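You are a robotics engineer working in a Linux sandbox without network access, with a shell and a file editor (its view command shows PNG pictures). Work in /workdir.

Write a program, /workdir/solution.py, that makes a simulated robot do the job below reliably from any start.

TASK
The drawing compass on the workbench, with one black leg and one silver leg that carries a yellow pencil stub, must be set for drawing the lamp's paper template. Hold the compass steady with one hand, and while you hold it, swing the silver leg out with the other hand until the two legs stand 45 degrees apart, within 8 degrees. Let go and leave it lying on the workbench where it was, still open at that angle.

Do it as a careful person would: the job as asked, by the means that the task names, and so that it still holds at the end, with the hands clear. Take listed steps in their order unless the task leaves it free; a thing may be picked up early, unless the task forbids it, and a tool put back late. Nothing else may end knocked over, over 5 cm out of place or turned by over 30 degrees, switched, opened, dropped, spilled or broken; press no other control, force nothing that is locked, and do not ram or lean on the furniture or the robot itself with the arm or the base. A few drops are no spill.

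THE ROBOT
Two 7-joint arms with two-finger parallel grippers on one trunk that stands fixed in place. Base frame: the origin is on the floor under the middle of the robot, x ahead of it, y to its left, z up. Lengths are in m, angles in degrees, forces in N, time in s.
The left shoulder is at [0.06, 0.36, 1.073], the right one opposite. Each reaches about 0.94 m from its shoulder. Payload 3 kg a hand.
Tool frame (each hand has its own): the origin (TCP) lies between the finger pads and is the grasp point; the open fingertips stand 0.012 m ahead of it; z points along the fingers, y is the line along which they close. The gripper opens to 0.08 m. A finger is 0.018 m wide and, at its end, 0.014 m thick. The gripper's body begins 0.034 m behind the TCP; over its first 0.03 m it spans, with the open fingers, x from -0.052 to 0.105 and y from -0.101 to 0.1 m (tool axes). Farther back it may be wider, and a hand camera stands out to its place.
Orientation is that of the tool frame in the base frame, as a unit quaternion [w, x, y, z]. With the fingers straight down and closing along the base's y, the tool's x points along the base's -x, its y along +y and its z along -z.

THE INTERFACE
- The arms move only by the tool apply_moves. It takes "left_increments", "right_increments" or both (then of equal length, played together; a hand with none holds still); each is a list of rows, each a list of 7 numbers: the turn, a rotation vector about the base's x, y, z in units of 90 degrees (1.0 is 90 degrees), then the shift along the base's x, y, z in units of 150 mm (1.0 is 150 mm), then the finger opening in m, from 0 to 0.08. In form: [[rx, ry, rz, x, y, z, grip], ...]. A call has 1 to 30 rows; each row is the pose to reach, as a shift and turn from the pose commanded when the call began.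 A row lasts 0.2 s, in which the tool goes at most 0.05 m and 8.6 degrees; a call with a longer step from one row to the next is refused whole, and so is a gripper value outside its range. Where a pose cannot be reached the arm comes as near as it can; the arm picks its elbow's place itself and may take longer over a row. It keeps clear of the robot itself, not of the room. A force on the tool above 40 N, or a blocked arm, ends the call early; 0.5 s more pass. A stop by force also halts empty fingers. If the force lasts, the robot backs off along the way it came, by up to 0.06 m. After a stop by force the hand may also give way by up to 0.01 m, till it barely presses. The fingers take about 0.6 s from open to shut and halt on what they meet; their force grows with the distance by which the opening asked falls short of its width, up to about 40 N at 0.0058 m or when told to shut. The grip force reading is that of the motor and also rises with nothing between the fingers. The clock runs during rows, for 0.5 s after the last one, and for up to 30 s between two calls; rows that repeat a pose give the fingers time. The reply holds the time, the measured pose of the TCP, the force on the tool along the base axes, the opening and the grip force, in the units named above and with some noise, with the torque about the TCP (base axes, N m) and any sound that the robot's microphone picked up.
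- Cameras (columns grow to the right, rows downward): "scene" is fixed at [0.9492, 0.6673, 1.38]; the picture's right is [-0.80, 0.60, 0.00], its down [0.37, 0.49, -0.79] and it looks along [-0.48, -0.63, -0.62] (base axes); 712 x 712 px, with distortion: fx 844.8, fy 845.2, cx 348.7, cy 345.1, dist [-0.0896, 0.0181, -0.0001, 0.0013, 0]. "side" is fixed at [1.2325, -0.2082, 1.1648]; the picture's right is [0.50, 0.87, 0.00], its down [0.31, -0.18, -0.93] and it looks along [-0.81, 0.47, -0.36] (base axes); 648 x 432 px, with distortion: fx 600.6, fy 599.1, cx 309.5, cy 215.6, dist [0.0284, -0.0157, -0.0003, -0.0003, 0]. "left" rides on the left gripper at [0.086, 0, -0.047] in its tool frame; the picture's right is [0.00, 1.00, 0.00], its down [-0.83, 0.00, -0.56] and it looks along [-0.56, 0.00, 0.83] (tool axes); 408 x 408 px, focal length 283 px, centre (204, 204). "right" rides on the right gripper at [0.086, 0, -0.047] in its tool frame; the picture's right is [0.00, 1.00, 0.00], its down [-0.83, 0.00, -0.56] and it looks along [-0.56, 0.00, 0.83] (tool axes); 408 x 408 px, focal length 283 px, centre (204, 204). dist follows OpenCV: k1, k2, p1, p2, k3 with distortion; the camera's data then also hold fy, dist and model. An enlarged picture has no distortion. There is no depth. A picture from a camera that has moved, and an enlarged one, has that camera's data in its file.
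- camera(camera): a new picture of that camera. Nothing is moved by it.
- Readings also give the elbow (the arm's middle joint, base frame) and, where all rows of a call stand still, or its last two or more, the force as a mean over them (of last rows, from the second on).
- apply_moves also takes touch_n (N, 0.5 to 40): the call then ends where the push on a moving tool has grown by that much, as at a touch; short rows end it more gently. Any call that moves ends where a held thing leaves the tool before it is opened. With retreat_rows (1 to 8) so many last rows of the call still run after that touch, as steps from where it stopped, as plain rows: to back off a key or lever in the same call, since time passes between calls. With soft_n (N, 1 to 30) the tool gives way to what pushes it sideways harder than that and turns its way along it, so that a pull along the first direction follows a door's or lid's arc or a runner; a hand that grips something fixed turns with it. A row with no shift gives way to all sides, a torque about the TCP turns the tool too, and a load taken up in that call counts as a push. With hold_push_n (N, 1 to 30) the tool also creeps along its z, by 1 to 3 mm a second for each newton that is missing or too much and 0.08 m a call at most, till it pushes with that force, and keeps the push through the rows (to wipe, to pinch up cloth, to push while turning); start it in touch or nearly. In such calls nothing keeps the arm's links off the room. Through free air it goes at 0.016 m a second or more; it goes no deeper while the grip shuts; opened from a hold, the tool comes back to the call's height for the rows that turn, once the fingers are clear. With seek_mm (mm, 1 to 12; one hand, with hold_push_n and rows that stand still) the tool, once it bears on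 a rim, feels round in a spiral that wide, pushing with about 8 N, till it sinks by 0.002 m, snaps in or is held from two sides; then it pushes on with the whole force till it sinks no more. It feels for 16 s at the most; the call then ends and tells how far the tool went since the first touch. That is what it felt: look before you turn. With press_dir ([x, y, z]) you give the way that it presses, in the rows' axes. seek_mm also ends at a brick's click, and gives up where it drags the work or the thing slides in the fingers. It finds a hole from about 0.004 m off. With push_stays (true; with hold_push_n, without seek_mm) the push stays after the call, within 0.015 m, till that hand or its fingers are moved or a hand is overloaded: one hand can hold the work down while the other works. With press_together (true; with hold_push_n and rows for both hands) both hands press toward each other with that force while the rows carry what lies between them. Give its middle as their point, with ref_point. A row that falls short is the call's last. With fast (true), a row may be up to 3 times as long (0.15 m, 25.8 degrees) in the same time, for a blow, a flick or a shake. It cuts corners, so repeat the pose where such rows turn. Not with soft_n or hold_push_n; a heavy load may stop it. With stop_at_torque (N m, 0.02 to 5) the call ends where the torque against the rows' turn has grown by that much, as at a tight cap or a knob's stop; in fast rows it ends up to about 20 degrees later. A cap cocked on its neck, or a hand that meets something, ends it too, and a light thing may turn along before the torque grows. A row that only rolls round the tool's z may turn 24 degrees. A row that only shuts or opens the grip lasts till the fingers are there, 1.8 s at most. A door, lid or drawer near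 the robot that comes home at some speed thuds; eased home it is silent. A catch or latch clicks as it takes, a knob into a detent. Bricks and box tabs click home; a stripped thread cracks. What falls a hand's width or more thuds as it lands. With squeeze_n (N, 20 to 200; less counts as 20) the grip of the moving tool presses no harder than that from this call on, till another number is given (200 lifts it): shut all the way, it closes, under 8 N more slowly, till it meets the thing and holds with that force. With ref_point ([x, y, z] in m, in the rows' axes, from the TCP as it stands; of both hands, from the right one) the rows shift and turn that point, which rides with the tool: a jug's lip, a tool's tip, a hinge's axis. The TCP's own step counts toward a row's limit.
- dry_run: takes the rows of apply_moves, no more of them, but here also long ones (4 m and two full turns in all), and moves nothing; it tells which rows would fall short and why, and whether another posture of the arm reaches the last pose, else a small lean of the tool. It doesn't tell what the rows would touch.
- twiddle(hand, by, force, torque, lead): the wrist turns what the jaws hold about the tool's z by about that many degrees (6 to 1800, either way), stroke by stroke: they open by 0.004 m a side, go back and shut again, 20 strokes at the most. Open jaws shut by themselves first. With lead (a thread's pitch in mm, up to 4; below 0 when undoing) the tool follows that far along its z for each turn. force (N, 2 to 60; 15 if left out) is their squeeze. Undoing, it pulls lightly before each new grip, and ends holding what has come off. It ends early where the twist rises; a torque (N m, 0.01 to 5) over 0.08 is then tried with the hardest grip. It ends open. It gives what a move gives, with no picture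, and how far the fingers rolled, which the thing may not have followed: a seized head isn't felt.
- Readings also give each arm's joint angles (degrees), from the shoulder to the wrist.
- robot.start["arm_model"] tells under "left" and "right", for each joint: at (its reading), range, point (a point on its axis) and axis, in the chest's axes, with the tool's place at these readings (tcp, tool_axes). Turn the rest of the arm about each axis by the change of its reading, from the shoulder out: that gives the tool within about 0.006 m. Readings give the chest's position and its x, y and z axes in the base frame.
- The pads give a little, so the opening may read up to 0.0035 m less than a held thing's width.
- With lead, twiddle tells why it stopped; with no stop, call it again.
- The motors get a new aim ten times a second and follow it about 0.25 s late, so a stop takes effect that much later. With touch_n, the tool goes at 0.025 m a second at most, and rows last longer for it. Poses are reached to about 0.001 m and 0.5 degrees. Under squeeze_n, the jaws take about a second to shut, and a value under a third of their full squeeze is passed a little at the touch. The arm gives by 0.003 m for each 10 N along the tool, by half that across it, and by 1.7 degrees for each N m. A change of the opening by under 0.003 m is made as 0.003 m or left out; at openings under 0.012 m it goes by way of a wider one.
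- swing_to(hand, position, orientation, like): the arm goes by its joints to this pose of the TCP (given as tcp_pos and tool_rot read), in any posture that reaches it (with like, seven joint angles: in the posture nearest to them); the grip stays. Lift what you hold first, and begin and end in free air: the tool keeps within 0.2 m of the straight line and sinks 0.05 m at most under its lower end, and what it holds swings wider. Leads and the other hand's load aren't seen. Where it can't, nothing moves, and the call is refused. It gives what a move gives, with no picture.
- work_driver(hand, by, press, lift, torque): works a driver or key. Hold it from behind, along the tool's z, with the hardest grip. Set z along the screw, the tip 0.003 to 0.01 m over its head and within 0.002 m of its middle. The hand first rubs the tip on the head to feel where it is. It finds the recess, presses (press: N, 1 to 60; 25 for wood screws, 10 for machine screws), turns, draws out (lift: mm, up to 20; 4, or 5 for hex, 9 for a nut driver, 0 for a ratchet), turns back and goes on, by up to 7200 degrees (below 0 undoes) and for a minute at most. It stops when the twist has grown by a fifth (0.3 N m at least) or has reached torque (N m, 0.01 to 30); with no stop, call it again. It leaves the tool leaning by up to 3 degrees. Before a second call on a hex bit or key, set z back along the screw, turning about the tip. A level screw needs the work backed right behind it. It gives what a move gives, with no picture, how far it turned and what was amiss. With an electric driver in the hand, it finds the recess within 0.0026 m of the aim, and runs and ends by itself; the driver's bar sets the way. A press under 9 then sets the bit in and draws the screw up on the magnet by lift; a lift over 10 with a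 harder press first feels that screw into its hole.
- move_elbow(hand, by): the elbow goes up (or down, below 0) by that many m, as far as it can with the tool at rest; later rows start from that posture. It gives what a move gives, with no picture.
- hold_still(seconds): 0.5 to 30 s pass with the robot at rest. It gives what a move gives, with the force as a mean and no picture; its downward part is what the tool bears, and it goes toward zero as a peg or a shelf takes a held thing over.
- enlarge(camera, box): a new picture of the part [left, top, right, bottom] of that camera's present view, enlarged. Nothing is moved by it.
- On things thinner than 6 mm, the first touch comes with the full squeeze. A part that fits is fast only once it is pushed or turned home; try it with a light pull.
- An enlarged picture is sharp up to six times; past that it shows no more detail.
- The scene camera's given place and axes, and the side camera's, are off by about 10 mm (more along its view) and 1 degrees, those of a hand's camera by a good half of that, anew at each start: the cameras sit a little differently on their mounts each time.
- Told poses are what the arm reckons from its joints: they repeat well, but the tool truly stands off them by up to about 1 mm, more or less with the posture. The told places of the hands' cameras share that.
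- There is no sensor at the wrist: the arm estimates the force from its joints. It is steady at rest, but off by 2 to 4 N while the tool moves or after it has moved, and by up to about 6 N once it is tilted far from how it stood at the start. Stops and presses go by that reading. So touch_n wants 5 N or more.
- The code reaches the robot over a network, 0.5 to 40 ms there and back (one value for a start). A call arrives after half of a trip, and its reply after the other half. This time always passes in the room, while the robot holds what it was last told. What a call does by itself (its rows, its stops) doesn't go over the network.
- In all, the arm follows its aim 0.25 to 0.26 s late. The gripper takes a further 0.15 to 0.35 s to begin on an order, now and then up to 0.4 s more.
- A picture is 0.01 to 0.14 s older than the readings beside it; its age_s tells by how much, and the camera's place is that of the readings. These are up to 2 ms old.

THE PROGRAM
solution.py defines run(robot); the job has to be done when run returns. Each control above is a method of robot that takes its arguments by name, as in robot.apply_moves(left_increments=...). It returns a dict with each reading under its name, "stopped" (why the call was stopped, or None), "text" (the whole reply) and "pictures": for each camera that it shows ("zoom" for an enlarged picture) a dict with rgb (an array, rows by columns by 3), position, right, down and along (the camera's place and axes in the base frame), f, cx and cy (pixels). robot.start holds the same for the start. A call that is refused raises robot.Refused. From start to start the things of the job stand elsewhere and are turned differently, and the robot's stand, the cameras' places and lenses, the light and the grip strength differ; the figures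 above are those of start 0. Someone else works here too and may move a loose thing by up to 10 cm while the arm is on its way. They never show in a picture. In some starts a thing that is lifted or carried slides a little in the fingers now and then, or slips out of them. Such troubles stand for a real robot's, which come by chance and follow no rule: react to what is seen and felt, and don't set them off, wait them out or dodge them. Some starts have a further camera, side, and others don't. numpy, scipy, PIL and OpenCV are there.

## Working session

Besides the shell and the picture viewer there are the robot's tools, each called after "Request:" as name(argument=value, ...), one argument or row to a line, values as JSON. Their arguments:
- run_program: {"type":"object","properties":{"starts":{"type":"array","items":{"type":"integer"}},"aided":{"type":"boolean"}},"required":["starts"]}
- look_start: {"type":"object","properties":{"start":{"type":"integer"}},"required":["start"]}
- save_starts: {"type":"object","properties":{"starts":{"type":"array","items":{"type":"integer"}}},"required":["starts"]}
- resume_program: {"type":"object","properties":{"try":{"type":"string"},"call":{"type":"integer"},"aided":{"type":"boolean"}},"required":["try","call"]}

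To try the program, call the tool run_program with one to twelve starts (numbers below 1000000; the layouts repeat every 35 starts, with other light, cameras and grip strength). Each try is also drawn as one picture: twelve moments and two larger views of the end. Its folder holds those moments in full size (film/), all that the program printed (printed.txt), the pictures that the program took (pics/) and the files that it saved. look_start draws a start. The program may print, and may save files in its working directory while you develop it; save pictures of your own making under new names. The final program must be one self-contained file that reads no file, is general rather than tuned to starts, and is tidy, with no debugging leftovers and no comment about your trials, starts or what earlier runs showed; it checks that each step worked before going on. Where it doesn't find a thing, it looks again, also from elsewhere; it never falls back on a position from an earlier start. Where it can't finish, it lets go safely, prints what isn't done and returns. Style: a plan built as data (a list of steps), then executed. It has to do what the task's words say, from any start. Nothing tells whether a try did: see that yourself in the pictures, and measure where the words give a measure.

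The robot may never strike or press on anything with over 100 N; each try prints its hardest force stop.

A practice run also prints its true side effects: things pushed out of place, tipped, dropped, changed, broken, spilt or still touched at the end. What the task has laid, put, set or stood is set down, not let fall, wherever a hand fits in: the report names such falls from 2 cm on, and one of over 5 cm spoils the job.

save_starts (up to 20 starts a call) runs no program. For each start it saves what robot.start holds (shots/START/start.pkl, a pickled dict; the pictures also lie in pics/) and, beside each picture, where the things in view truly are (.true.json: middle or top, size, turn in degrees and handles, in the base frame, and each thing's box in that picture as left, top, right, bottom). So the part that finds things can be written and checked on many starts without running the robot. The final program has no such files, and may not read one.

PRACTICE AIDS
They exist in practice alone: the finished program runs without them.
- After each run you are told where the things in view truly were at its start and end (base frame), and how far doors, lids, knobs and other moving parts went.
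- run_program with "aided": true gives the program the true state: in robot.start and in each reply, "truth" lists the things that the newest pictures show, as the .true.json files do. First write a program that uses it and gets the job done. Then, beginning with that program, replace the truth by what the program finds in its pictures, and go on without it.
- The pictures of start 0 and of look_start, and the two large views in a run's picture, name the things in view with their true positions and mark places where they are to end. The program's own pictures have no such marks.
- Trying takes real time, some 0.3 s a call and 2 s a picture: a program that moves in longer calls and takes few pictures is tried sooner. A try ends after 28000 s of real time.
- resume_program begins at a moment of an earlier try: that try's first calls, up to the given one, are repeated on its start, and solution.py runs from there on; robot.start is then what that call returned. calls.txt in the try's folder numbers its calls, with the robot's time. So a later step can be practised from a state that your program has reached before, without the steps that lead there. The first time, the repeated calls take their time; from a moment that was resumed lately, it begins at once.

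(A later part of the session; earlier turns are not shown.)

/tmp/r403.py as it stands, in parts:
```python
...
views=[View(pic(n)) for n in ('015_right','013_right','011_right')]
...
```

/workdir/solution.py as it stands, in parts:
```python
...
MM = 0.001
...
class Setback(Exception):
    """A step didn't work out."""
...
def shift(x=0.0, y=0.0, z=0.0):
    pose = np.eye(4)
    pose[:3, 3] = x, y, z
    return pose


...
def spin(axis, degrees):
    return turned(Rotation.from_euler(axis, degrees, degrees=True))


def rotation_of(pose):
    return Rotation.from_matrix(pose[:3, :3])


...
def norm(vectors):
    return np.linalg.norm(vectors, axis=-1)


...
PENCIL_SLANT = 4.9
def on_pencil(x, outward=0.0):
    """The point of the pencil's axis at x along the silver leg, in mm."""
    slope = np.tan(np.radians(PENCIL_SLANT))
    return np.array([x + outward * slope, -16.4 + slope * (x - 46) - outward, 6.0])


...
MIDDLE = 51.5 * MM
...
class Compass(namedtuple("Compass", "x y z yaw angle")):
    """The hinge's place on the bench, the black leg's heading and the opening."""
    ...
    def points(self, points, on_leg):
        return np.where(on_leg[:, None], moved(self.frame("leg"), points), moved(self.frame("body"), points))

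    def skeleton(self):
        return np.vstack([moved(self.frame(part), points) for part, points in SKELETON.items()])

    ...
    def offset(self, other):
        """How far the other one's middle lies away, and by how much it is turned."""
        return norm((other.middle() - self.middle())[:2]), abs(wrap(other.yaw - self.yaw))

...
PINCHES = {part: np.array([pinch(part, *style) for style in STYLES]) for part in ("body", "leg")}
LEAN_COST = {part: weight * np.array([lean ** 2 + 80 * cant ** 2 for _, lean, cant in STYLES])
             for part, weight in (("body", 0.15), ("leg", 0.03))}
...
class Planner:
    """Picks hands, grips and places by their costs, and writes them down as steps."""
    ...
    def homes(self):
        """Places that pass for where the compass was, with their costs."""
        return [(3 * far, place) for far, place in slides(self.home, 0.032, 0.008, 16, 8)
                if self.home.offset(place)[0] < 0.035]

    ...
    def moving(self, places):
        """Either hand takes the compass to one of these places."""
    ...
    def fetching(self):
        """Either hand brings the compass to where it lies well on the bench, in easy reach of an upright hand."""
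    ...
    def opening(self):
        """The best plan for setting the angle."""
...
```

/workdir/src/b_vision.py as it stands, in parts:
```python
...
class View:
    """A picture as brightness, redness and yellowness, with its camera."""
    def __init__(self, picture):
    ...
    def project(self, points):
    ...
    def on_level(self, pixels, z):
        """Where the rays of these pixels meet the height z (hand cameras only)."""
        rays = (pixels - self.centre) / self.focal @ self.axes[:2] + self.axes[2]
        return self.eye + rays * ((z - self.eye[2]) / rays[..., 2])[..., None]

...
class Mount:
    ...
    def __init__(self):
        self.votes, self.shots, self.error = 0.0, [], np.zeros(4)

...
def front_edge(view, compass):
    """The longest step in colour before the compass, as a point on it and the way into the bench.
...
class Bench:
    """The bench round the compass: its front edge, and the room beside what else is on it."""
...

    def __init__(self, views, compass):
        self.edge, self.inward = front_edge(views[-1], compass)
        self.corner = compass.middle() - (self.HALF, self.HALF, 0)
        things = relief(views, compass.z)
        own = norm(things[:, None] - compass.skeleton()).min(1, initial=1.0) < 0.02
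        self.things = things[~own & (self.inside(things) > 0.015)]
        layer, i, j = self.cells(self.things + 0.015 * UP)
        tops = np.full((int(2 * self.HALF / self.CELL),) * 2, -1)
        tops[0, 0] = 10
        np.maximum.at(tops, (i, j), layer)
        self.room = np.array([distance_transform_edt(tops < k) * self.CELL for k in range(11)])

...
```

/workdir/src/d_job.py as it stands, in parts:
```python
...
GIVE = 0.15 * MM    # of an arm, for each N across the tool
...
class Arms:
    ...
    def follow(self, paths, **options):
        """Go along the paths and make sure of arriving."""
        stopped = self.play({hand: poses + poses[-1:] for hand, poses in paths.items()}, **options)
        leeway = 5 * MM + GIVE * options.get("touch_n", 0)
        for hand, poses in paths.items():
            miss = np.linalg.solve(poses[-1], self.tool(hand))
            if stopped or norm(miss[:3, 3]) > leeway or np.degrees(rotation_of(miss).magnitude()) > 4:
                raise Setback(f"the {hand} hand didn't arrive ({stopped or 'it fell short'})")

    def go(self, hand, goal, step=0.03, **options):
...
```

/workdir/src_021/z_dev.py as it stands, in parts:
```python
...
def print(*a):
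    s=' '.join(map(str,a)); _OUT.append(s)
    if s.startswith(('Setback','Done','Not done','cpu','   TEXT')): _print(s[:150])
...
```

```bash
cd /workdir && cp solution.py solution_024.py && python3 - <<'EOF'
def sub(path, old, new):
    s = open(path).read()
    assert s.count(old) == 1, (path, old, s.count(old))
    open(path, "w").write(s.replace(old, new))
sub("src/b_vision.py",
"""    def __init__(self, views, compass):
        self.edge, self.inward = front_edge(views[-1], compass)
""",
"""    def __init__(self, views, compass):
        def off_compass(points):
            return norm(points[:, None] - compass.skeleton()).min(1)

        self.edge, self.inward = front_edge(views[-1], compass)
""")
sub("src/b_vision.py",
"""        own = norm(things[:, None] - compass.skeleton()).min(1, initial=1.0) < 0.02
""",
"""        # What is seen in line with the compass belongs to it, whatever height was matched.
        in_line = views[0].on_level(views[0].project(things), compass.z + 6 * MM)
        own = (off_compass(things) < 0.02) | (off_compass(in_line) < 0.015)
""")
sub("src/d_job.py",
"""        leeway = 5 * MM + GIVE * options.get("touch_n", 0)
""",
"""        if stopped:
            raise Setback(f"a move ended early ({stopped})")
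        leeway = 5 * MM + GIVE * options.get("touch_n", 0)
""")
sub("src/d_job.py",
"""            if stopped or norm(miss[:3, 3]) > leeway or np.degrees(rotation_of(miss).magnitude()) > 4:
                raise Setback(f"the {hand} hand didn't arrive ({stopped or 'it fell short'})")
""",
"""            if norm(miss[:3, 3]) > leeway or np.degrees(rotation_of(miss).magnitude()) > 4:
                raise Setback(f"the {hand} hand fell short")
""")
EOF
sh mk.sh final; python3 /tmp/r403.py | tail -4; python3 - <<'EOF'
import sys; sys.path.insert(0,'/workdir')
import solution as S, numpy as np
# no relief points at all must not crash
c=S.Compass(0.75,0,0.78,10,12)
pic=dict(position=[0.62,0,1.09],right=[0,1,0],down=[0.7,0,0.71],along=[0.71,0,-0.7],f=283,cx=204,cy=204,rgb=np.full((408,408,3),120,np.uint8))
v=[S.View(pic)]*3
b=S.Bench(v,c); print(len(b.things), b.edge)
EOF
```

```text
edge [ 0.62735415 -0.09495679  0.78542651] [1. 0. 0.] things 10564
hinge inside 0.10126815216273632 balance 0.14164460371611043 overhang 0.0 crowd 0.0
302.98173631094977 ['take', 'slide', 'take', 'swing', 'secure', 'leave', 'slide', 'leave'] (array([0., 0., 0.]), np.float64(0.0))
(array([303, 138,   0,   0,   0]), array([-1.   ,  0.005,  0.03 ,  0.06 ,  0.1  ,  1.   ]))
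0 [0.6782176  0.00894288 0.78      ]
```

```bash
cd /workdir && cat > /tmp/sweep.py <<'EOF'
import sys,time; sys.path.insert(0,'/workdir')
from solution import *
class B:
    def __init__(s,e): s.e=e
    def inside(s,p): return np.asarray(p)[...,0]-s.e
    def crowding(s,P): return np.zeros(P.shape[:-2])
def one(seed):
    r=np.random.default_rng(seed)
    x,y,yaw=r.uniform(0.65,0.89),r.uniform(-0.3,0.3),r.uniform(-180,180)
    edge=min(r.uniform(0.55,0.70),x-0.06)
    c=Compass(x-MIDDLE*np.cos(np.radians(yaw)),y-MIDDLE*np.sin(np.radians(yaw)),0.78,yaw,12.)
    cur=rest=home=c; log=[]; t=time.time()
    for rnd in range(6):
        P=Planner(B(edge),cur,home,[]); far,turn=rest.offset(cur)
        if abs(cur.angle-45)>5:
            pl=P.opening(); pl=pl if pl.steps else P.fetching()
        elif far>0.012 or turn>8: pl=P.moving(P.homes())
        else: return seed,(round(x,2),round(y,2),round(yaw),round(edge,2)),'ok',rnd,np.round(home.offset(cur),3).tolist(),round(time.time()-t,1)
        if pl.steps is None: return seed,(round(x,2),round(y,2),round(yaw),round(edge,2)),'NONE',rnd,cur.angle,round(time.time()-t,1)
        rest=pl.rest or home
        for s in pl.steps:
            if s[0] in('slide','carry'): cur=s[1]._replace(angle=cur.angle)
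            if s[0]=='swing': cur=cur._replace(angle=45.)
    return seed,(x,y,yaw),'LOOP',0,0,0
if __name__=='__main__':
    from multiprocessing import Pool
    with Pool(2) as p:
        for r in p.imap_unordered(one,range(300)): print(*r,flush=True)
EOF
OMP_NUM_THREADS=1 timeout 560 python3 /tmp/sweep.py > /tmp/sweep.txt; wc -l < /tmp/sweep.txt; grep -c ' ok 1' /tmp/sweep.txt; grep -v ' ok 1' /tmp/sweep.txt
```

```text
300
274
10 (0.88, -0.18, 118, 0.57) NONE 0 12.0 0.3
13 (0.86, 0.21, 112, 0.59) NONE 1 45.0 0.8
28 (0.85, 0.23, 96, 0.55) NONE 0 12.0 0.3
30 (0.71, -0.04, -147, 0.64) ok 2 [0.0, 0.0] 0.7
42 (0.84, -0.04, 129, 0.65) ok 2 [0.023, 16.0] 0.5
78 (0.75, 0.25, 7, 0.68) ok 2 [0.008, 0.0] 2.2
82 (0.89, 0.21, -102, 0.7) ok 2 [0.0, 0.0] 3.3
99 (0.77, 0.04, 4, 0.7) ok 2 [0.0, 0.0] 0.9
101 (0.88, -0.08, 103, 0.64) NONE 0 12.0 0.3
104 (0.85, 0.12, -102, 0.57) ok 2 [0.0, 0.0] 0.7
110 (0.87, 0.01, 77, 0.63) ok 2 [0.0, 16.0] 1.5
119 (0.88, 0.14, 115, 0.57) NONE 2 45.0 1.1
183 (0.88, 0.24, 68, 0.56) ok 2 [0.0, 8.0] 3.4
197 (0.87, 0.17, 108, 0.64) NONE 2 45.0 1.0
196 (0.86, -0.05, 82, 0.69) ok 2 [0.0, 8.0] 1.3
205 (0.87, -0.16, 116, 0.58) NONE 0 12.0 0.3
208 (0.88, 0.11, -105, 0.63) NONE 0 12.0 0.3
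217 (0.86, 0.14, 83, 0.65) NONE 0 12.0 0.3
218 (0.89, 0.06, 108, 0.65) NONE 0 12.0 0.3
219 (0.82, -0.12, 112, 0.7) ok 2 [0.0, 8.0] 0.8
220 (0.86, -0.19, 143, 0.69) ok 2 [0.033, 16.0] 3.0
236 (0.85, -0.11, 151, 0.66) ok 2 [0.025, 16.0] 1.5
255 (0.84, -0.01, 100, 0.64) NONE 0 12.0 0.3
260 (0.87, 0.12, 72, 0.56) NONE 0 12.0 0.3
280 (0.89, 0.14, 97, 0.67) NONE 0 12.0 0.3
292 (0.83, 0.13, 83, 0.68) ok 2 [0.008, 16.0] 0.9
```

```bash
cd /workdir && cat > /tmp/sweep2.py <<'EOF'
import sys,time,os; sys.path.insert(0,'/workdir')
import solution as S
from solution import *
if os.environ.get('POINT') and 'point' not in PINCHES:
    root_leg=shift(*on_pencil(99)[:2] * MM) @ spin("z", PENCIL_SLANT)
    PINCHES['point']=shift(float(os.environ['POINT'])*MM,5.3*MM)@np.linalg.inv(root_leg)@PINCHES['leg']
    LEAN_COST['point']=LEAN_COST['leg']+60
class B:
    def __init__(s,e): s.e=e
    def inside(s,p): return np.asarray(p)[...,0]-s.e
    def crowding(s,P): return np.zeros(P.shape[:-2])
def one(a):
    x,y,yaw=a; edge=0.64
    c=Compass(x-MIDDLE*np.cos(np.radians(yaw)),y-MIDDLE*np.sin(np.radians(yaw)),0.78,yaw,12.)
    cur=rest=home=c
    for rnd in range(6):
        P=Planner(B(edge),cur,home,[]); far,turn=rest.offset(cur)
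        if abs(cur.angle-45)>5:
            pl=P.opening(); pl=pl if pl.steps else P.fetching()
        elif far>0.012 or turn>8: pl=P.moving(P.homes())
        else: return '%d:%2d/%2d'%(rnd,home.offset(cur)[0]*1e3,home.offset(cur)[1])
        if pl.steps is None: return 'NONE%-3d'%rnd
        rest=pl.rest or home
        for s in pl.steps:
            if s[0] in('slide','carry'): cur=s[1]._replace(angle=cur.angle)
            if s[0]=='swing': cur=cur._replace(angle=45.)
    return 'LOOP   '
if __name__=='__main__':
    from multiprocessing import Pool
    yaws=[-135,-120,-105,-90,-75,-60,45,60,75,90,105,120,135,150]
    print(' '*11,*['%7d'%a for a in yaws])
    with Pool(2) as p:
        for x,y in [(0.82,0.15),(0.82,-0.15),(0.84,0),(0.85,0.1),(0.85,-0.1),(0.86,0),(0.875,0.06),(0.875,-0.06),(0.88,0),(0.9,0)]:
            print('%.3f %5.2f'%(x,y),*p.map(one,[(x,y,a) for a in yaws]),flush=True)
EOF
export OMP_NUM_THREADS=1; timeout 280 python3 /tmp/sweep2.py; POINT=95 timeout 280 python3 /tmp/sweep2.py
```

```text
               -135    -120    -105     -90     -75     -60      45      60      75      90     105     120     135     150
0.820  0.15 1:11/16 1: 0/ 8 1: 0/ 0 1: 0/ 0 1: 0/ 0 1: 0/ 0 1: 0/ 0 1: 0/ 0 1: 0/ 0 2:17/16 2:23/16 1: 8/16 1: 0/ 8 1: 0/ 0
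0.820 -0.15 1: 0/ 0 1: 0/ 0 1: 0/ 0 1: 0/ 0 1: 0/ 0 1: 0/ 0 1: 0/ 0 1: 0/ 0 1: 0/ 0 1: 0/ 0 1: 0/ 0 2: 0/16 2:25/16 1:17/16
0.840  0.00 1: 0/ 0 1: 0/ 0 1: 0/ 0 1: 0/ 0 1: 0/ 0 1: 0/ 0 1: 0/ 0 1: 0/ 0 1: 0/ 0 2: 0/ 8 2:16/16 2:25/16 1:16/16 1: 0/ 8
0.850  0.10 1: 0/16 1: 0/ 0 2: 0/ 0 1: 0/ 0 1: 0/ 0 1: 0/ 0 1: 0/ 0 2: 8/ 0 NONE0   NONE0   3:28/16 2:31/16 1: 8/16 1: 0/ 8
0.850 -0.10 1: 0/ 0 1: 0/ 0 1: 0/ 0 1: 0/ 0 1: 0/ 0 2: 0/ 0 1: 0/ 0 1: 0/ 0 1: 0/ 0 1: 0/ 0 NONE0   NONE0   NONE0   2:25/16
0.860  0.00 1: 0/ 0 1: 0/ 0 1: 0/ 0 1: 0/ 0 1: 0/ 0 1: 0/ 0 1: 0/ 0 1: 0/ 0 1: 0/ 0 NONE0   NONE0   NONE0   1:32/16 1: 0/16
0.875  0.06 1: 0/16 1: 0/ 0 NONE0   NONE0   1: 0/ 0 1: 0/ 0 1: 0/ 0 2: 0/ 8 NONE0   NONE0   NONE0   NONE2   1:32/16 1: 0/16
0.875 -0.06 1: 0/ 0 1: 0/ 0 1: 0/ 0 1: 0/ 0 NONE0   2: 0/ 0 1: 0/ 0 1: 0/ 0 1: 0/ 0 NONE0   NONE0   NONE0   NONE0   2:32/16
0.880  0.00 1: 0/ 0 1: 0/ 0 1: 0/ 0 2: 0/ 0 2: 0/ 0 1: 0/ 0 1: 0/ 0 1: 0/ 0 2: 0/16 NONE0   NONE0   NONE0   NONE2   1:17/16
0.900  0.00 1: 0/ 8 1: 0/ 0 NONE0   NONE0   NONE0   NONE0   1: 0/ 0 NONE0   NONE0   NONE0   NONE0   NONE0   NONE0   NONE0  
               -135    -120    -105     -90     -75     -60      45      60      75      90     105     120     135     150
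0.820  0.15 1:11/16 1: 0/ 8 1: 0/ 0 1: 0/ 0 1: 0/ 0 1: 0/ 0 1: 0/ 0 1: 0/ 0 1: 0/ 0 2:17/16 2: 0/ 0 1: 8/16 1: 0/ 8 1: 0/ 0
0.820 -0.15 1: 0/ 0 1: 0/ 0 1: 0/ 0 1: 0/ 0 1: 0/ 0 1: 0/ 0 1: 0/ 0 1: 0/ 0 1: 0/ 0 1: 0/ 0 1: 0/ 0 2: 0/16 2: 0/ 0 1:17/16
0.840  0.00 1: 0/ 0 1: 0/ 0 1: 0/ 0 1: 0/ 0 1: 0/ 0 1: 0/ 0 1: 0/ 0 1: 0/ 0 1: 0/ 0 2: 0/ 8 3:16/16 2: 0/ 0 1:16/16 1: 0/ 8
0.850  0.10 1: 0/16 1: 0/ 0 2: 0/ 0 1: 0/ 0 1: 0/ 0 1: 0/ 0 1: 0/ 0 2: 8/ 0 NONE0   4:25/16 3: 0/ 0 2: 0/ 0 1: 8/16 1: 0/ 8
0.850 -0.10 1: 0/ 0 1: 0/ 0 1: 0/ 0 1: 0/ 0 1: 0/ 0 2: 0/ 0 1: 0/ 0 1: 0/ 0 1: 0/ 0 1: 0/ 0 NONE0   4:32/16 3: 0/ 0 2: 0/ 0
0.860  0.00 1: 0/ 0 1: 0/ 0 1: 0/ 0 1: 0/ 0 1: 0/ 0 1: 0/ 0 1: 0/ 0 1: 0/ 0 1: 0/ 0 NONE0   4:32/16 3: 0/ 0 1:32/16 1: 0/16
0.875  0.06 1: 0/16 1: 0/ 0 NONE0   NONE0   1: 0/ 0 1: 0/ 0 1: 0/ 0 2: 0/ 8 NONE0   NONE0   5: 0/ 8 3: 0/ 0 1:32/16 1: 0/16
0.875 -0.06 1: 0/ 0 1: 0/ 0 1: 0/ 0 1: 0/ 0 NONE0   2: 0/ 0 1: 0/ 0 1: 0/ 0 1: 0/ 0 NONE0   NONE0   NONE0   4: 8/ 0 2:32/16
0.880  0.00 1: 0/ 0 1: 0/ 0 1: 0/ 0 2: 0/ 0 2: 0/ 0 1: 0/ 0 1: 0/ 0 1: 0/ 0 2: 0/16 NONE0   5: 8/16 4: 7/ 0 3: 0/ 0 1:17/16
0.900  0.00 1: 0/ 8 1: 0/ 0 NONE0   NONE0   NONE0   NONE0   1: 0/ 0 NONE0   NONE0   NONE0   NONE0   NONE0   4: 8/ 0 3: 0/ 0
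```

Request:
run_program(
  starts=[435,436,437,438,439,440,441,442,443,444,445,446],
  aided=false,
)

```text
start 435: the program ran to its end; ended at 128 s after 59 calls; force stops 0; side effects: none; picture: runs/025_start435/film.png
truly, at the start (base frame, m): drawing compass middle [0.706, -0.105, 0.786], turned 142.0 degrees; compass leg middle [0.709, -0.077, 0.786], turned to 12.0 degrees (shut 0.0, open 75.0)
truly, at the end (base frame, m): drawing compass middle [0.705, -0.105, 0.786], turned 141.0 degrees; compass leg middle [0.747, -0.067, 0.786], turned to 44.7 degrees (shut 0.0, open 75.0)
truly, parts that move: compass leg turns from 0 (shut) to 75 (open) degrees: 12 at the start, 12 to 44.8 on the way, 44.7 at the end
Done: the compass lies in its place, open at 45 degrees.

start 436: the program ran to its end; ended at 148 s after 63 calls; force stops 0; side effects: none; picture: runs/025_start436/film.png
truly, at the start (base frame, m): drawing compass middle [0.871, -0.038, 0.786], turned -12.0 degrees; compass leg middle [0.881, -0.065, 0.786], turned to 12.0 degrees (shut 0.0, open 75.0)
truly, at the end (base frame, m): drawing compass middle [0.871, -0.036, 0.786], turned -12.0 degrees; compass leg middle [0.851, -0.089, 0.786], turned to 44.7 degrees (shut 0.0, open 75.0)
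truly, parts that move: compass leg turns from 0 (shut) to 75 (open) degrees: 12 at the start, 12 to 44.7 on the way, 44.7 at the end
Done: the compass lies in its place, open at 45 degrees.

start 437: the program ran to its end; ended at 138 s after 63 calls; force stops 0; side effects: none; picture: runs/025_start437/film.png
truly, at the start (base frame, m): drawing compass middle [0.692, -0.067, 0.786], turned -179.0 degrees; compass leg middle [0.677, -0.043, 0.786], turned to 12.0 degrees (shut 0.0, open 75.0); pipe lamp body middle [1.008, 0.31, 0.836], turned -114.0 degrees; small powder cup middle [1.023, 0.178, 0.796], turned -90.0 degrees
truly, at the end (base frame, m): drawing compass middle [0.693, -0.066, 0.786], turned -180.0 degrees; compass leg middle [0.702, -0.009, 0.786], turned to 45.2 degrees (shut 0.0, open 75.0)
truly, parts that move: compass leg turns from 0 (shut) to 75 (open) degrees: 12 at the start, 12 to 45.2 on the way, 45.2 at the end
Done: the compass lies in its place, open at 45 degrees.

start 438: the program ran to its end; ended at 140 s after 63 calls; force stops 0; side effects: none; picture: runs/025_start438/film.png
truly, at the start (base frame, m): drawing compass middle [0.763, -0.097, 0.786], turned 52.0 degrees; compass leg middle [0.791, -0.101, 0.786], turned to 12.0 degrees (shut 0.0, open 75.0)
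truly, at the end (base frame, m): drawing compass middle [0.767, -0.096, 0.786], turned 53.0 degrees; compass leg middle [0.806, -0.139, 0.786], turned to 46.9 degrees (shut 0.0, open 75.0)
truly, parts that move: compass leg turns from 0 (shut) to 75 (open) degrees: 12 at the start, 11.9 to 46.9 on the way, 46.9 at the end
Done: the compass lies in its place, open at 47 degrees.

start 439: the program ran to its end; ended at 126 s after 61 calls; force stops 0; side effects: none; picture: runs/025_start439/film.png
truly, at the start (base frame, m): drawing compass middle [0.755, 0.136, 0.786], turned -49.0 degrees; compass leg middle [0.746, 0.109, 0.786], turned to 12.0 degrees (shut 0.0, open 75.0)
truly, at the end (base frame, m): drawing compass middle [0.757, 0.132, 0.786], turned -48.0 degrees; compass leg middle [0.706, 0.102, 0.786], turned to 46.9 degrees (shut 0.0, open 75.0)
truly, parts that move: compass leg turns from 0 (shut) to 75 (open) degrees: 12 at the start, 11.8 to 47.4 on the way, 46.9 at the end
Done: the compass lies in its place, open at 48 degrees.

start 440: the program ran to its end; ended at 142 s after 63 calls; force stops 0; side effects: none; picture: runs/025_start440/film.png
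truly, at the start (base frame, m): drawing compass middle [0.806, -0.132, 0.786], turned -166.0 degrees; compass leg middle [0.786, -0.112, 0.786], turned to 12.0 degrees (shut 0.0, open 75.0)
truly, at the end (base frame, m): drawing compass middle [0.805, -0.13, 0.786], turned -166.0 degrees; compass leg middle [0.8, -0.074, 0.786], turned to 44.0 degrees (shut 0.0, open 75.0)
truly, parts that move: compass leg turns from 0 (shut) to 75 (open) degrees: 12 at the start, 12 to 44 on the way, 44 at the end
Done: the compass lies in its place, open at 44 degrees.

start 441: the program ran to its end; ended at 138 s after 63 calls; force stops 0; side effects: none; picture: runs/025_start441/film.png
truly, at the start (base frame, m): drawing compass middle [0.706, 0.167, 0.786], turned -141.0 degrees; compass leg middle [0.679, 0.177, 0.786], turned to 12.0 degrees (shut 0.0, open 75.0)
truly, at the end (base frame, m): drawing compass middle [0.706, 0.167, 0.786], turned -141.0 degrees; compass leg middle [0.677, 0.218, 0.786], turned to 46.5 degrees (shut 0.0, open 75.0)
truly, parts that move: compass leg turns from 0 (shut) to 75 (open) degrees: 12 at the start, 12 to 47.1 on the way, 46.5 at the end
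Done: the compass lies in its place, open at 47 degrees.

start 442: the program ran to its end; ended at 125 s after 57 calls; force stops 0; side effects: none; picture: runs/025_start442/film.png
truly, at the start (base frame, m): drawing compass middle [0.709, -0.177, 0.786], turned -47.0 degrees; compass leg middle [0.702, -0.204, 0.786], turned to 12.0 degrees (shut 0.0, open 75.0)
truly, at the end (base frame, m): drawing compass middle [0.712, -0.176, 0.786], turned -46.0 degrees; compass leg middle [0.664, -0.208, 0.786], turned to 45.7 degrees (shut 0.0, open 75.0)
truly, parts that move: compass leg turns from 0 (shut) to 75 (open) degrees: 12 at the start, 12 to 45.7 on the way, 45.7 at the end
Done: the compass lies in its place, open at 46 degrees.

start 443: the program ran to its end; ended at 136 s after 61 calls; force stops 0; side effects: none; picture: runs/025_start443/film.png
truly, at the start (base frame, m): drawing compass middle [0.756, -0.08, 0.786], turned 100.0 degrees; compass leg middle [0.777, -0.062, 0.786], turned to 12.0 degrees (shut 0.0, open 75.0); pipe lamp body middle [0.958, 0.31, 0.836], turned -114.0 degrees; paper sheet middle [0.955, -0.35, 0.78], its own corners [[0.847, -0.204, 0.78], [0.853, -0.5, 0.78], [1.062, -0.497, 0.78], [1.057, -0.2, 0.78]], 100% lying open; small powder cup middle [0.973, 0.178, 0.796], turned -90.0 degrees; teaspoon middle [0.93, -0.115, 0.787], turned -8.0 degrees
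truly, at the end (base frame, m): drawing compass middle [0.757, -0.078, 0.786], turned 100.0 degrees; compass leg middle [0.814, -0.077, 0.786], turned to 44.8 degrees (shut 0.0, open 75.0)
truly, parts that move: compass leg turns from 0 (shut) to 75 (open) degrees: 12 at the start, 11.9 to 44.8 on the way, 44.8 at the end; kitchen scale tare button slides from 0 (shut) to 2 (open) mm: -0 at the start, -0 to -0 on the way, -0 at the end
Done: the compass lies in its place, open at 45 degrees.

start 444: the program ran to its end; ended at 134 s after 61 calls; force stops 0; side effects: none; picture: runs/025_start444/film.png
truly, at the start (base frame, m): drawing compass middle [0.853, 0.01, 0.786], turned -55.0 degrees; compass leg middle [0.841, -0.016, 0.786], turned to 12.0 degrees (shut 0.0, open 75.0); pipe lamp body middle [1.008, 0.31, 0.836], turned -114.0 degrees
truly, at the end (base frame, m): drawing compass middle [0.858, 0.016, 0.786], turned -56.0 degrees; compass leg middle [0.809, -0.008, 0.786], turned to 42.9 degrees (shut 0.0, open 75.0)
truly, parts that move: compass leg turns from 0 (shut) to 75 (open) degrees: 12 at the start, 12 to 42.9 on the way, 42.9 at the end
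Done: the compass lies in its place, open at 43 degrees.

start 445: the program ran to its end; ended at 142 s after 63 calls; force stops 0; side effects: none; picture: runs/025_start445/film.png
truly, at the start (base frame, m): drawing compass middle [0.819, -0.004, 0.786], turned 145.0 degrees; compass leg middle [0.82, 0.025, 0.786], turned to 12.0 degrees (shut 0.0, open 75.0)
truly, at the end (base frame, m): drawing compass middle [0.818, -0.005, 0.786], turned 154.0 degrees; compass leg middle [0.853, 0.042, 0.786], turned to 46.4 degrees (shut 0.0, open 75.0)
truly, parts that move: compass leg turns from 0 (shut) to 75 (open) degrees: 12 at the start, 12 to 46.4 on the way, 46.4 at the end
Done: the compass lies in its place, open at 47 degrees.

start 446: the program ran to its end; ended at 133 s after 61 calls; force stops 0; side effects: none; picture: runs/025_start446/film.png
truly, at the start (base frame, m): drawing compass middle [0.672, 0.113, 0.786], turned 50.0 degrees; compass leg middle [0.7, 0.108, 0.786], turned to 12.0 degrees (shut 0.0, open 75.0)
truly, at the end (base frame, m): drawing compass middle [0.672, 0.118, 0.786], turned 46.0 degrees; compass leg middle [0.706, 0.074, 0.786], turned to 42.9 degrees (shut 0.0, open 75.0)
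truly, parts that move: compass leg turns from 0 (shut) to 75 (open) degrees: 12 at the start, 11.6 to 42.9 on the way, 42.9 at the end
Done: the compass lies in its place, open at 43 degrees.
```

Request:
run_program(
  starts=[447,448,449,450,451,452,453,454,455,456,457,493],
  aided=false,
)

```text
start 447: the program ran to its end; ended at 139 s after 63 calls; force stops 0; side effects: none; picture: runs/026_start447/film.png
truly, at the start (base frame, m): drawing compass middle [0.708, -0.095, 0.786], turned -169.0 degrees; compass leg middle [0.689, -0.074, 0.786], turned to 12.0 degrees (shut 0.0, open 75.0); pipe lamp body middle [0.958, 0.31, 0.836], turned -114.0 degrees
truly, at the end (base frame, m): drawing compass middle [0.702, -0.093, 0.786], turned -169.0 degrees; compass leg middle [0.7, -0.035, 0.786], turned to 45.2 degrees (shut 0.0, open 75.0)
truly, parts that move: compass leg turns from 0 (shut) to 75 (open) degrees: 12 at the start, 12 to 45.2 on the way, 45.2 at the end; kitchen scale tare button slides from 0 (shut) to 2 (open) mm: -0 at the start, -0 to -0 on the way, -0 at the end
Done: the compass lies in its place, open at 45 degrees.

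start 448: the program ran to its end; ended at 137 s after 61 calls; force stops 0; side effects: none; picture: runs/026_start448/film.png
truly, at the start (base frame, m): drawing compass middle [0.761, 0.091, 0.786], turned 17.0 degrees; compass leg middle [0.783, 0.072, 0.786], turned to 12.0 degrees (shut 0.0, open 75.0)
truly, at the end (base frame, m): drawing compass middle [0.76, 0.095, 0.786], turned 16.0 degrees; compass leg middle [0.767, 0.038, 0.786], turned to 45.2 degrees (shut 0.0, open 75.0)
truly, parts that move: compass leg turns from 0 (shut) to 75 (open) degrees: 12 at the start, 12 to 45.2 on the way, 45.2 at the end
Done: the compass lies in its place, open at 45 degrees.

start 449: the program ran to its end; ended at 124 s after 57 calls; force stops 0; side effects: none; picture: runs/026_start449/film.png
truly, at the start (base frame, m): drawing compass middle [0.777, -0.017, 0.786], turned -97.0 degrees; compass leg middle [0.751, -0.029, 0.786], turned to 12.0 degrees (shut 0.0, open 75.0); paper sheet middle [0.955, -0.35, 0.78], its own corners [[0.847, -0.204, 0.78], [0.853, -0.5, 0.78], [1.062, -0.497, 0.78], [1.057, -0.2, 0.78]], 100% lying open; teaspoon middle [0.93, -0.115, 0.787], turned -8.0 degrees
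truly, at the end (base frame, m): drawing compass middle [0.776, -0.023, 0.786], turned -97.0 degrees; compass leg middle [0.721, -0.007, 0.786], turned to 44.8 degrees (shut 0.0, open 75.0)
truly, parts that move: compass leg turns from 0 (shut) to 75 (open) degrees: 12 at the start, 12 to 44.8 on the way, 44.8 at the end
Done: the compass lies in its place, open at 45 degrees.

start 450: the program ran to its end; ended at 127 s after 61 calls; force stops 0; side effects: none; picture: runs/026_start450/film.png
truly, at the start (base frame, m): drawing compass middle [0.707, 0.182, 0.786], turned 77.0 degrees; compass leg middle [0.734, 0.191, 0.786], turned to 12.0 degrees (shut 0.0, open 75.0)
truly, at the end (base frame, m): drawing compass middle [0.706, 0.179, 0.786], turned 75.0 degrees; compass leg middle [0.756, 0.16, 0.786], turned to 41.2 degrees (shut 0.0, open 75.0)
truly, parts that move: compass leg turns from 0 (shut) to 75 (open) degrees: 12 at the start, 11.9 to 41.2 on the way, 41.2 at the end
Done: the compass lies in its place, open at 42 degrees.

start 451: the program ran to its end; ended at 141 s after 63 calls; force stops 0; side effects: none; picture: runs/026_start451/film.png
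truly, at the start (base frame, m): drawing compass middle [0.793, -0.079, 0.786], turned 75.0 degrees; compass leg middle [0.821, -0.071, 0.786], turned to 12.0 degrees (shut 0.0, open 75.0); pencil middle [0.943, -0.485, 0.784], turned 4.0 degrees
truly, at the end (base frame, m): drawing compass middle [0.791, -0.075, 0.786], turned 75.0 degrees; compass leg middle [0.842, -0.098, 0.786], turned to 44.9 degrees (shut 0.0, open 75.0)
truly, parts that move: compass leg turns from 0 (shut) to 75 (open) degrees: 12 at the start, 12 to 44.9 on the way, 44.9 at the end
Done: the compass lies in its place, open at 45 degrees.

start 452: the program ran to its end; ended at 130 s after 61 calls; force stops 0; side effects: none; picture: runs/026_start452/film.png
truly, at the start (base frame, m): drawing compass middle [0.778, -0.148, 0.786], turned -100.0 degrees; compass leg middle [0.751, -0.158, 0.786], turned to 12.0 degrees (shut 0.0, open 75.0); small powder cup middle [1.023, 0.178, 0.796], turned -90.0 degrees; pipe lamp body middle [1.008, 0.31, 0.836], turned -114.0 degrees
truly, at the end (base frame, m): drawing compass middle [0.776, -0.147, 0.786], turned -100.0 degrees; compass leg middle [0.721, -0.127, 0.786], turned to 46.1 degrees (shut 0.0, open 75.0)
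truly, parts that move: compass leg turns from 0 (shut) to 75 (open) degrees: 12 at the start, 12 to 46.1 on the way, 46.1 at the end
Done: the compass lies in its place, open at 46 degrees.

start 453: the program ran to its end; ended at 130 s after 61 calls; force stops 0; side effects: none; picture: runs/026_start453/film.png
truly, at the start (base frame, m): drawing compass middle [0.79, 0.087, 0.786], turned -46.0 degrees; compass leg middle [0.783, 0.059, 0.786], turned to 12.0 degrees (shut 0.0, open 75.0); marked pipe middle [0.92, 0.53, 0.848], turned -90.0 degrees
truly, at the end (base frame, m): drawing compass middle [0.793, 0.091, 0.786], turned -44.0 degrees; compass leg middle [0.746, 0.057, 0.786], turned to 45.5 degrees (shut 0.0, open 75.0)
truly, parts that move: compass leg turns from 0 (shut) to 75 (open) degrees: 12 at the start, 12 to 45.5 on the way, 45.5 at the end
Done: the compass lies in its place, open at 47 degrees.

start 454: the program ran to its end; ended at 134 s after 61 calls; force stops 0; side effects: none; picture: runs/026_start454/film.png
truly, at the start (base frame, m): drawing compass middle [0.727, 0.151, 0.786], turned -176.0 degrees; compass leg middle [0.71, 0.174, 0.786], turned to 12.0 degrees (shut 0.0, open 75.0)
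truly, at the end (base frame, m): drawing compass middle [0.729, 0.152, 0.786], turned -173.0 degrees; compass leg middle [0.734, 0.211, 0.786], turned to 47.6 degrees (shut 0.0, open 75.0)
truly, parts that move: compass leg turns from 0 (shut) to 75 (open) degrees: 12 at the start, 12 to 47.6 on the way, 47.6 at the end
Done: the compass lies in its place, open at 48 degrees.

start 455: the program ran to its end; ended at 144 s after 63 calls; force stops 0; side effects: none; picture: runs/026_start455/film.png
truly, at the start (base frame, m): drawing compass middle [0.766, 0.197, 0.786], turned -155.0 degrees; compass leg middle [0.743, 0.213, 0.786], turned to 12.0 degrees (shut 0.0, open 75.0)
truly, at the end (base frame, m): drawing compass middle [0.766, 0.198, 0.786], turned -154.0 degrees; compass leg middle [0.752, 0.256, 0.786], turned to 47.8 degrees (shut 0.0, open 75.0)
truly, parts that move: compass leg turns from 0 (shut) to 75 (open) degrees: 12 at the start, 12 to 47.8 on the way, 47.8 at the end
Done: the compass lies in its place, open at 48 degrees.

start 456: the program ran to its end; ended at 133 s after 61 calls; force stops 0; side effects: none; picture: runs/026_start456/film.png
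truly, at the start (base frame, m): drawing compass middle [0.833, 0.11, 0.786], turned -62.0 degrees; compass leg middle [0.819, 0.086, 0.786], turned to 12.0 degrees (shut 0.0, open 75.0); paper sheet middle [0.955, -0.35, 0.78], its own corners [[0.847, -0.204, 0.78], [0.853, -0.5, 0.78], [1.062, -0.497, 0.78], [1.057, -0.2, 0.78]], 100% lying open; teaspoon middle [0.93, -0.115, 0.787], turned -8.0 degrees
truly, at the end (base frame, m): drawing compass middle [0.831, 0.11, 0.786], turned -62.0 degrees; compass leg middle [0.777, 0.092, 0.786], turned to 44.9 degrees (shut 0.0, open 75.0)
truly, parts that move: compass leg turns from 0 (shut) to 75 (open) degrees: 12 at the start, 12 to 44.9 on the way, 44.9 at the end
Done: the compass lies in its place, open at 45 degrees.

start 457: the program ran to its end; ended at 125 s after 57 calls; force stops 0; side effects: none; picture: runs/026_start457/film.png
truly, at the start (base frame, m): drawing compass middle [0.696, -0.003, 0.786], turned -73.0 degrees; compass leg middle [0.677, -0.025, 0.786], turned to 12.0 degrees (shut 0.0, open 75.0)
truly, at the end (base frame, m): drawing compass middle [0.704, -0.004, 0.786], turned -69.0 degrees; compass leg middle [0.646, -0.014, 0.786], turned to 46.1 degrees (shut 0.0, open 75.0)
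truly, parts that move: compass leg turns from 0 (shut) to 75 (open) degrees: 12 at the start, 11.5 to 46.1 on the way, 46.1 at the end
Done: the compass lies in its place, open at 46 degrees.

start 493: the program ran to its end; ended at 212 s after 88 calls; force stops 0; side effects: none; picture: runs/026_start493/film.png
truly, at the start (base frame, m): drawing compass middle [0.855, -0.02, 0.786], turned -103.0 degrees; compass leg middle [0.828, -0.029, 0.784], turned to 12.0 degrees (shut 0.0, open 75.0)
truly, at the end (base frame, m): drawing compass middle [0.878, -0.019, 0.786], turned -104.0 degrees; compass leg middle [0.826, 0.002, 0.784], turned to 44.6 degrees (shut 0.0, open 75.0)
truly, parts that move: compass leg turns from 0 (shut) to 75 (open) degrees: 12 at the start, 12 to 44.6 on the way, 44.6 at the end
Done: the compass lies in its place, open at 45 degrees.
```

Request:
run_program(
  starts=[459,460,461,462,463,464,465,466,467,468,469,528],
  aided=false,
)

```text
start 459: the program ran to its end; ended at 281 s after 122 calls; force stops 0; side effects: none; picture: runs/027_start459/film.png
truly, at the start (base frame, m): drawing compass middle [0.858, 0.051, 0.786], turned -84.0 degrees; compass leg middle [0.836, 0.033, 0.786], turned to 12.0 degrees (shut 0.0, open 75.0)
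truly, at the end (base frame, m): drawing compass middle [0.854, 0.051, 0.786], turned -87.0 degrees; compass leg middle [0.799, 0.054, 0.786], turned to 42.7 degrees (shut 0.0, open 75.0)
truly, parts that move: compass leg turns from 0 (shut) to 75 (open) degrees: 12 at the start, 11.6 to 42.7 on the way, 42.7 at the end
Setback: the right hand fell short.
Setback: the right hand fell short.
Done: the compass lies in its place, open at 43 degrees.

start 460: the program ran to its end; ended at 120 s after 59 calls; force stops 0; side effects: none; picture: runs/027_start460/film.png
truly, at the start (base frame, m): drawing compass middle [0.678, 0.147, 0.786], turned -52.0 degrees; compass leg middle [0.668, 0.121, 0.786], turned to 12.0 degrees (shut 0.0, open 75.0)
truly, at the end (base frame, m): drawing compass middle [0.69, 0.15, 0.786], turned -52.0 degrees; compass leg middle [0.638, 0.123, 0.786], turned to 46.9 degrees (shut 0.0, open 75.0)
truly, parts that move: compass leg turns from 0 (shut) to 75 (open) degrees: 12 at the start, 12 to 46.9 on the way, 46.9 at the end
Done: the compass lies in its place, open at 48 degrees.

start 461: the program ran to its end; ended at 140 s after 65 calls; force stops 0; side effects: none; picture: runs/027_start461/film.png
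truly, at the start (base frame, m): drawing compass middle [0.784, 0.172, 0.786], turned 157.0 degrees; compass leg middle [0.78, 0.2, 0.786], turned to 12.0 degrees (shut 0.0, open 75.0); teaspoon middle [0.93, -0.115, 0.787], turned -8.0 degrees; paper sheet middle [0.955, -0.35, 0.78], its own corners [[0.847, -0.203, 0.78], [0.853, -0.5, 0.78], [1.063, -0.497, 0.78], [1.057, -0.2, 0.78]], 100% lying open
truly, at the end (base frame, m): drawing compass middle [0.788, 0.177, 0.786], turned 165.0 degrees; compass leg middle [0.812, 0.229, 0.786], turned to 45.7 degrees (shut 0.0, open 75.0)
truly, parts that move: compass leg turns from 0 (shut) to 75 (open) degrees: 12 at the start, 12 to 45.7 on the way, 45.7 at the end
Done: the compass lies in its place, open at 46 degrees.

start 462: the program ran to its end; ended at 143 s after 65 calls; force stops 0; side effects: none; picture: runs/027_start462/film.png
truly, at the start (base frame, m): drawing compass middle [0.702, 0.253, 0.786], turned -173.0 degrees; compass leg middle [0.684, 0.275, 0.786], turned to 12.0 degrees (shut 0.0, open 75.0)
truly, at the end (base frame, m): drawing compass middle [0.704, 0.252, 0.786], turned -174.0 degrees; compass leg middle [0.707, 0.309, 0.786], turned to 44.5 degrees (shut 0.0, open 75.0)
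truly, parts that move: compass leg turns from 0 (shut) to 75 (open) degrees: 12 at the start, 11.5 to 44.5 on the way, 44.5 at the end
Done: the compass lies in its place, open at 45 degrees.

start 463: the program ran to its end; ended at 185 s after 83 calls; force stops 0; side effects: none; picture: runs/027_start463/film.png
truly, at the start (base frame, m): drawing compass middle [0.82, -0.017, 0.786], turned 99.0 degrees; compass leg middle [0.842, 0.001, 0.786], turned to 12.0 degrees (shut 0.0, open 75.0)
truly, at the end (base frame, m): drawing compass middle [0.825, -0.016, 0.786], turned 90.0 degrees; compass leg middle [0.882, -0.026, 0.786], turned to 46.6 degrees (shut 0.0, open 75.0)
truly, parts that move: compass leg turns from 0 (shut) to 75 (open) degrees: 12 at the start, 11.8 to 46.6 on the way, 46.6 at the end
Done: the compass lies in its place, open at 47 degrees.

start 464: the program ran to its end; ended at 137 s after 61 calls; force stops 0; side effects: none; picture: runs/027_start464/film.png
truly, at the start (base frame, m): drawing compass middle [0.872, 0.078, 0.786], turned -39.0 degrees; compass leg middle [0.869, 0.049, 0.786], turned to 12.0 degrees (shut 0.0, open 75.0)
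truly, at the end (base frame, m): drawing compass middle [0.877, 0.077, 0.786], turned -37.0 degrees; compass leg middle [0.832, 0.037, 0.786], turned to 47.4 degrees (shut 0.0, open 75.0)
truly, parts that move: compass leg turns from 0 (shut) to 75 (open) degrees: 12 at the start, 11.8 to 47.4 on the way, 47.4 at the end
Done: the compass lies in its place, open at 49 degrees.

start 465: the program ran to its end; ended at 135 s after 63 calls; force stops 0; side effects: none; picture: runs/027_start465/film.png
truly, at the start (base frame, m): drawing compass middle [0.701, 0.287, 0.786], turned 7.0 degrees; compass leg middle [0.719, 0.265, 0.786], turned to 12.0 degrees (shut 0.0, open 75.0); teaspoon middle [0.93, -0.115, 0.787], turned -8.0 degrees; small powder cup middle [0.973, 0.178, 0.796], turned -90.0 degrees
truly, at the end (base frame, m): drawing compass middle [0.705, 0.286, 0.786], turned 7.0 degrees; compass leg middle [0.703, 0.229, 0.786], turned to 45.3 degrees (shut 0.0, open 75.0)
truly, parts that move: compass leg turns from 0 (shut) to 75 (open) degrees: 12 at the start, 11.9 to 45.3 on the way, 45.3 at the end
Done: the compass lies in its place, open at 46 degrees.

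start 466: the program ran to its end; ended at 141 s after 63 calls; force stops 0; side effects: none; picture: runs/027_start466/film.png
truly, at the start (base frame, m): drawing compass middle [0.773, 0.11, 0.786], turned -171.0 degrees; compass leg middle [0.755, 0.131, 0.786], turned to 12.0 degrees (shut 0.0, open 75.0)
truly, at the end (base frame, m): drawing compass middle [0.773, 0.112, 0.786], turned -169.0 degrees; compass leg middle [0.773, 0.17, 0.786], turned to 47.0 degrees (shut 0.0, open 75.0)
truly, parts that move: compass leg turns from 0 (shut) to 75 (open) degrees: 12 at the start, 12 to 47 on the way, 47 at the end
Done: the compass lies in its place, open at 47 degrees.

start 467: the program ran to its end; ended at 135 s after 62 calls; force stops 0; side effects: none; picture: runs/027_start467/film.png
truly, at the start (base frame, m): drawing compass middle [0.723, -0.108, 0.786], turned 7.0 degrees; compass leg middle [0.741, -0.13, 0.786], turned to 12.0 degrees (shut 0.0, open 75.0)
truly, at the end (base frame, m): drawing compass middle [0.728, -0.108, 0.786], turned 8.0 degrees; compass leg middle [0.725, -0.167, 0.786], turned to 47.2 degrees (shut 0.0, open 75.0)
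truly, parts that move: compass leg turns from 0 (shut) to 75 (open) degrees: 12 at the start, 12 to 47.2 on the way, 47.2 at the end
Done: the compass lies in its place, open at 48 degrees.

start 468: the program ran to its end; ended at 132 s after 61 calls; force stops 0; side effects: none; picture: runs/027_start468/film.png
truly, at the start (base frame, m): drawing compass middle [0.772, -0.044, 0.786], turned -132.0 degrees; compass leg middle [0.744, -0.039, 0.786], turned to 12.0 degrees (shut 0.0, open 75.0)
truly, at the end (base frame, m): drawing compass middle [0.775, -0.044, 0.786], turned -132.0 degrees; compass leg middle [0.739, 0.002, 0.786], turned to 46.9 degrees (shut 0.0, open 75.0)
truly, parts that move: compass leg turns from 0 (shut) to 75 (open) degrees: 12 at the start, 12 to 46.9 on the way, 46.9 at the end
Done: the compass lies in its place, open at 47 degrees.

start 469: the program ran to its end; ended at 132 s after 61 calls; force stops 0; side effects: none; picture: runs/027_start469/film.png
truly, at the start (base frame, m): drawing compass middle [0.668, 0.113, 0.786], turned -172.0 degrees; compass leg middle [0.65, 0.135, 0.786], turned to 12.0 degrees (shut 0.0, open 75.0)
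truly, at the end (base frame, m): drawing compass middle [0.669, 0.112, 0.786], turned -171.0 degrees; compass leg middle [0.671, 0.17, 0.786], turned to 45.8 degrees (shut 0.0, open 75.0)
truly, parts that move: compass leg turns from 0 (shut) to 75 (open) degrees: 12 at the start, 12 to 45.8 on the way, 45.8 at the end
Done: the compass lies in its place, open at 46 degrees.

start 528: the program ran to its end; ended at 285 s after 118 calls; force stops 0; side effects: none; picture: runs/027_start528/film.png
truly, at the start (base frame, m): drawing compass middle [0.855, -0.02, 0.786], turned -103.0 degrees; compass leg middle [0.828, -0.029, 0.784], turned to 12.0 degrees (shut 0.0, open 75.0)
truly, at the end (base frame, m): drawing compass middle [0.877, -0.019, 0.786], turned -103.0 degrees; compass leg middle [0.824, 0.002, 0.784], turned to 44.1 degrees (shut 0.0, open 75.0)
truly, parts that move: compass leg turns from 0 (shut) to 75 (open) degrees: 12 at the start, 12 to 44.1 on the way, 44.1 at the end
Setback: a move ended early (stopped in row 5 (right hand): the held thing left the tool; the commanded pose is now the measured one).
Done: the compass lies in its place, open at 44 degrees.
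```

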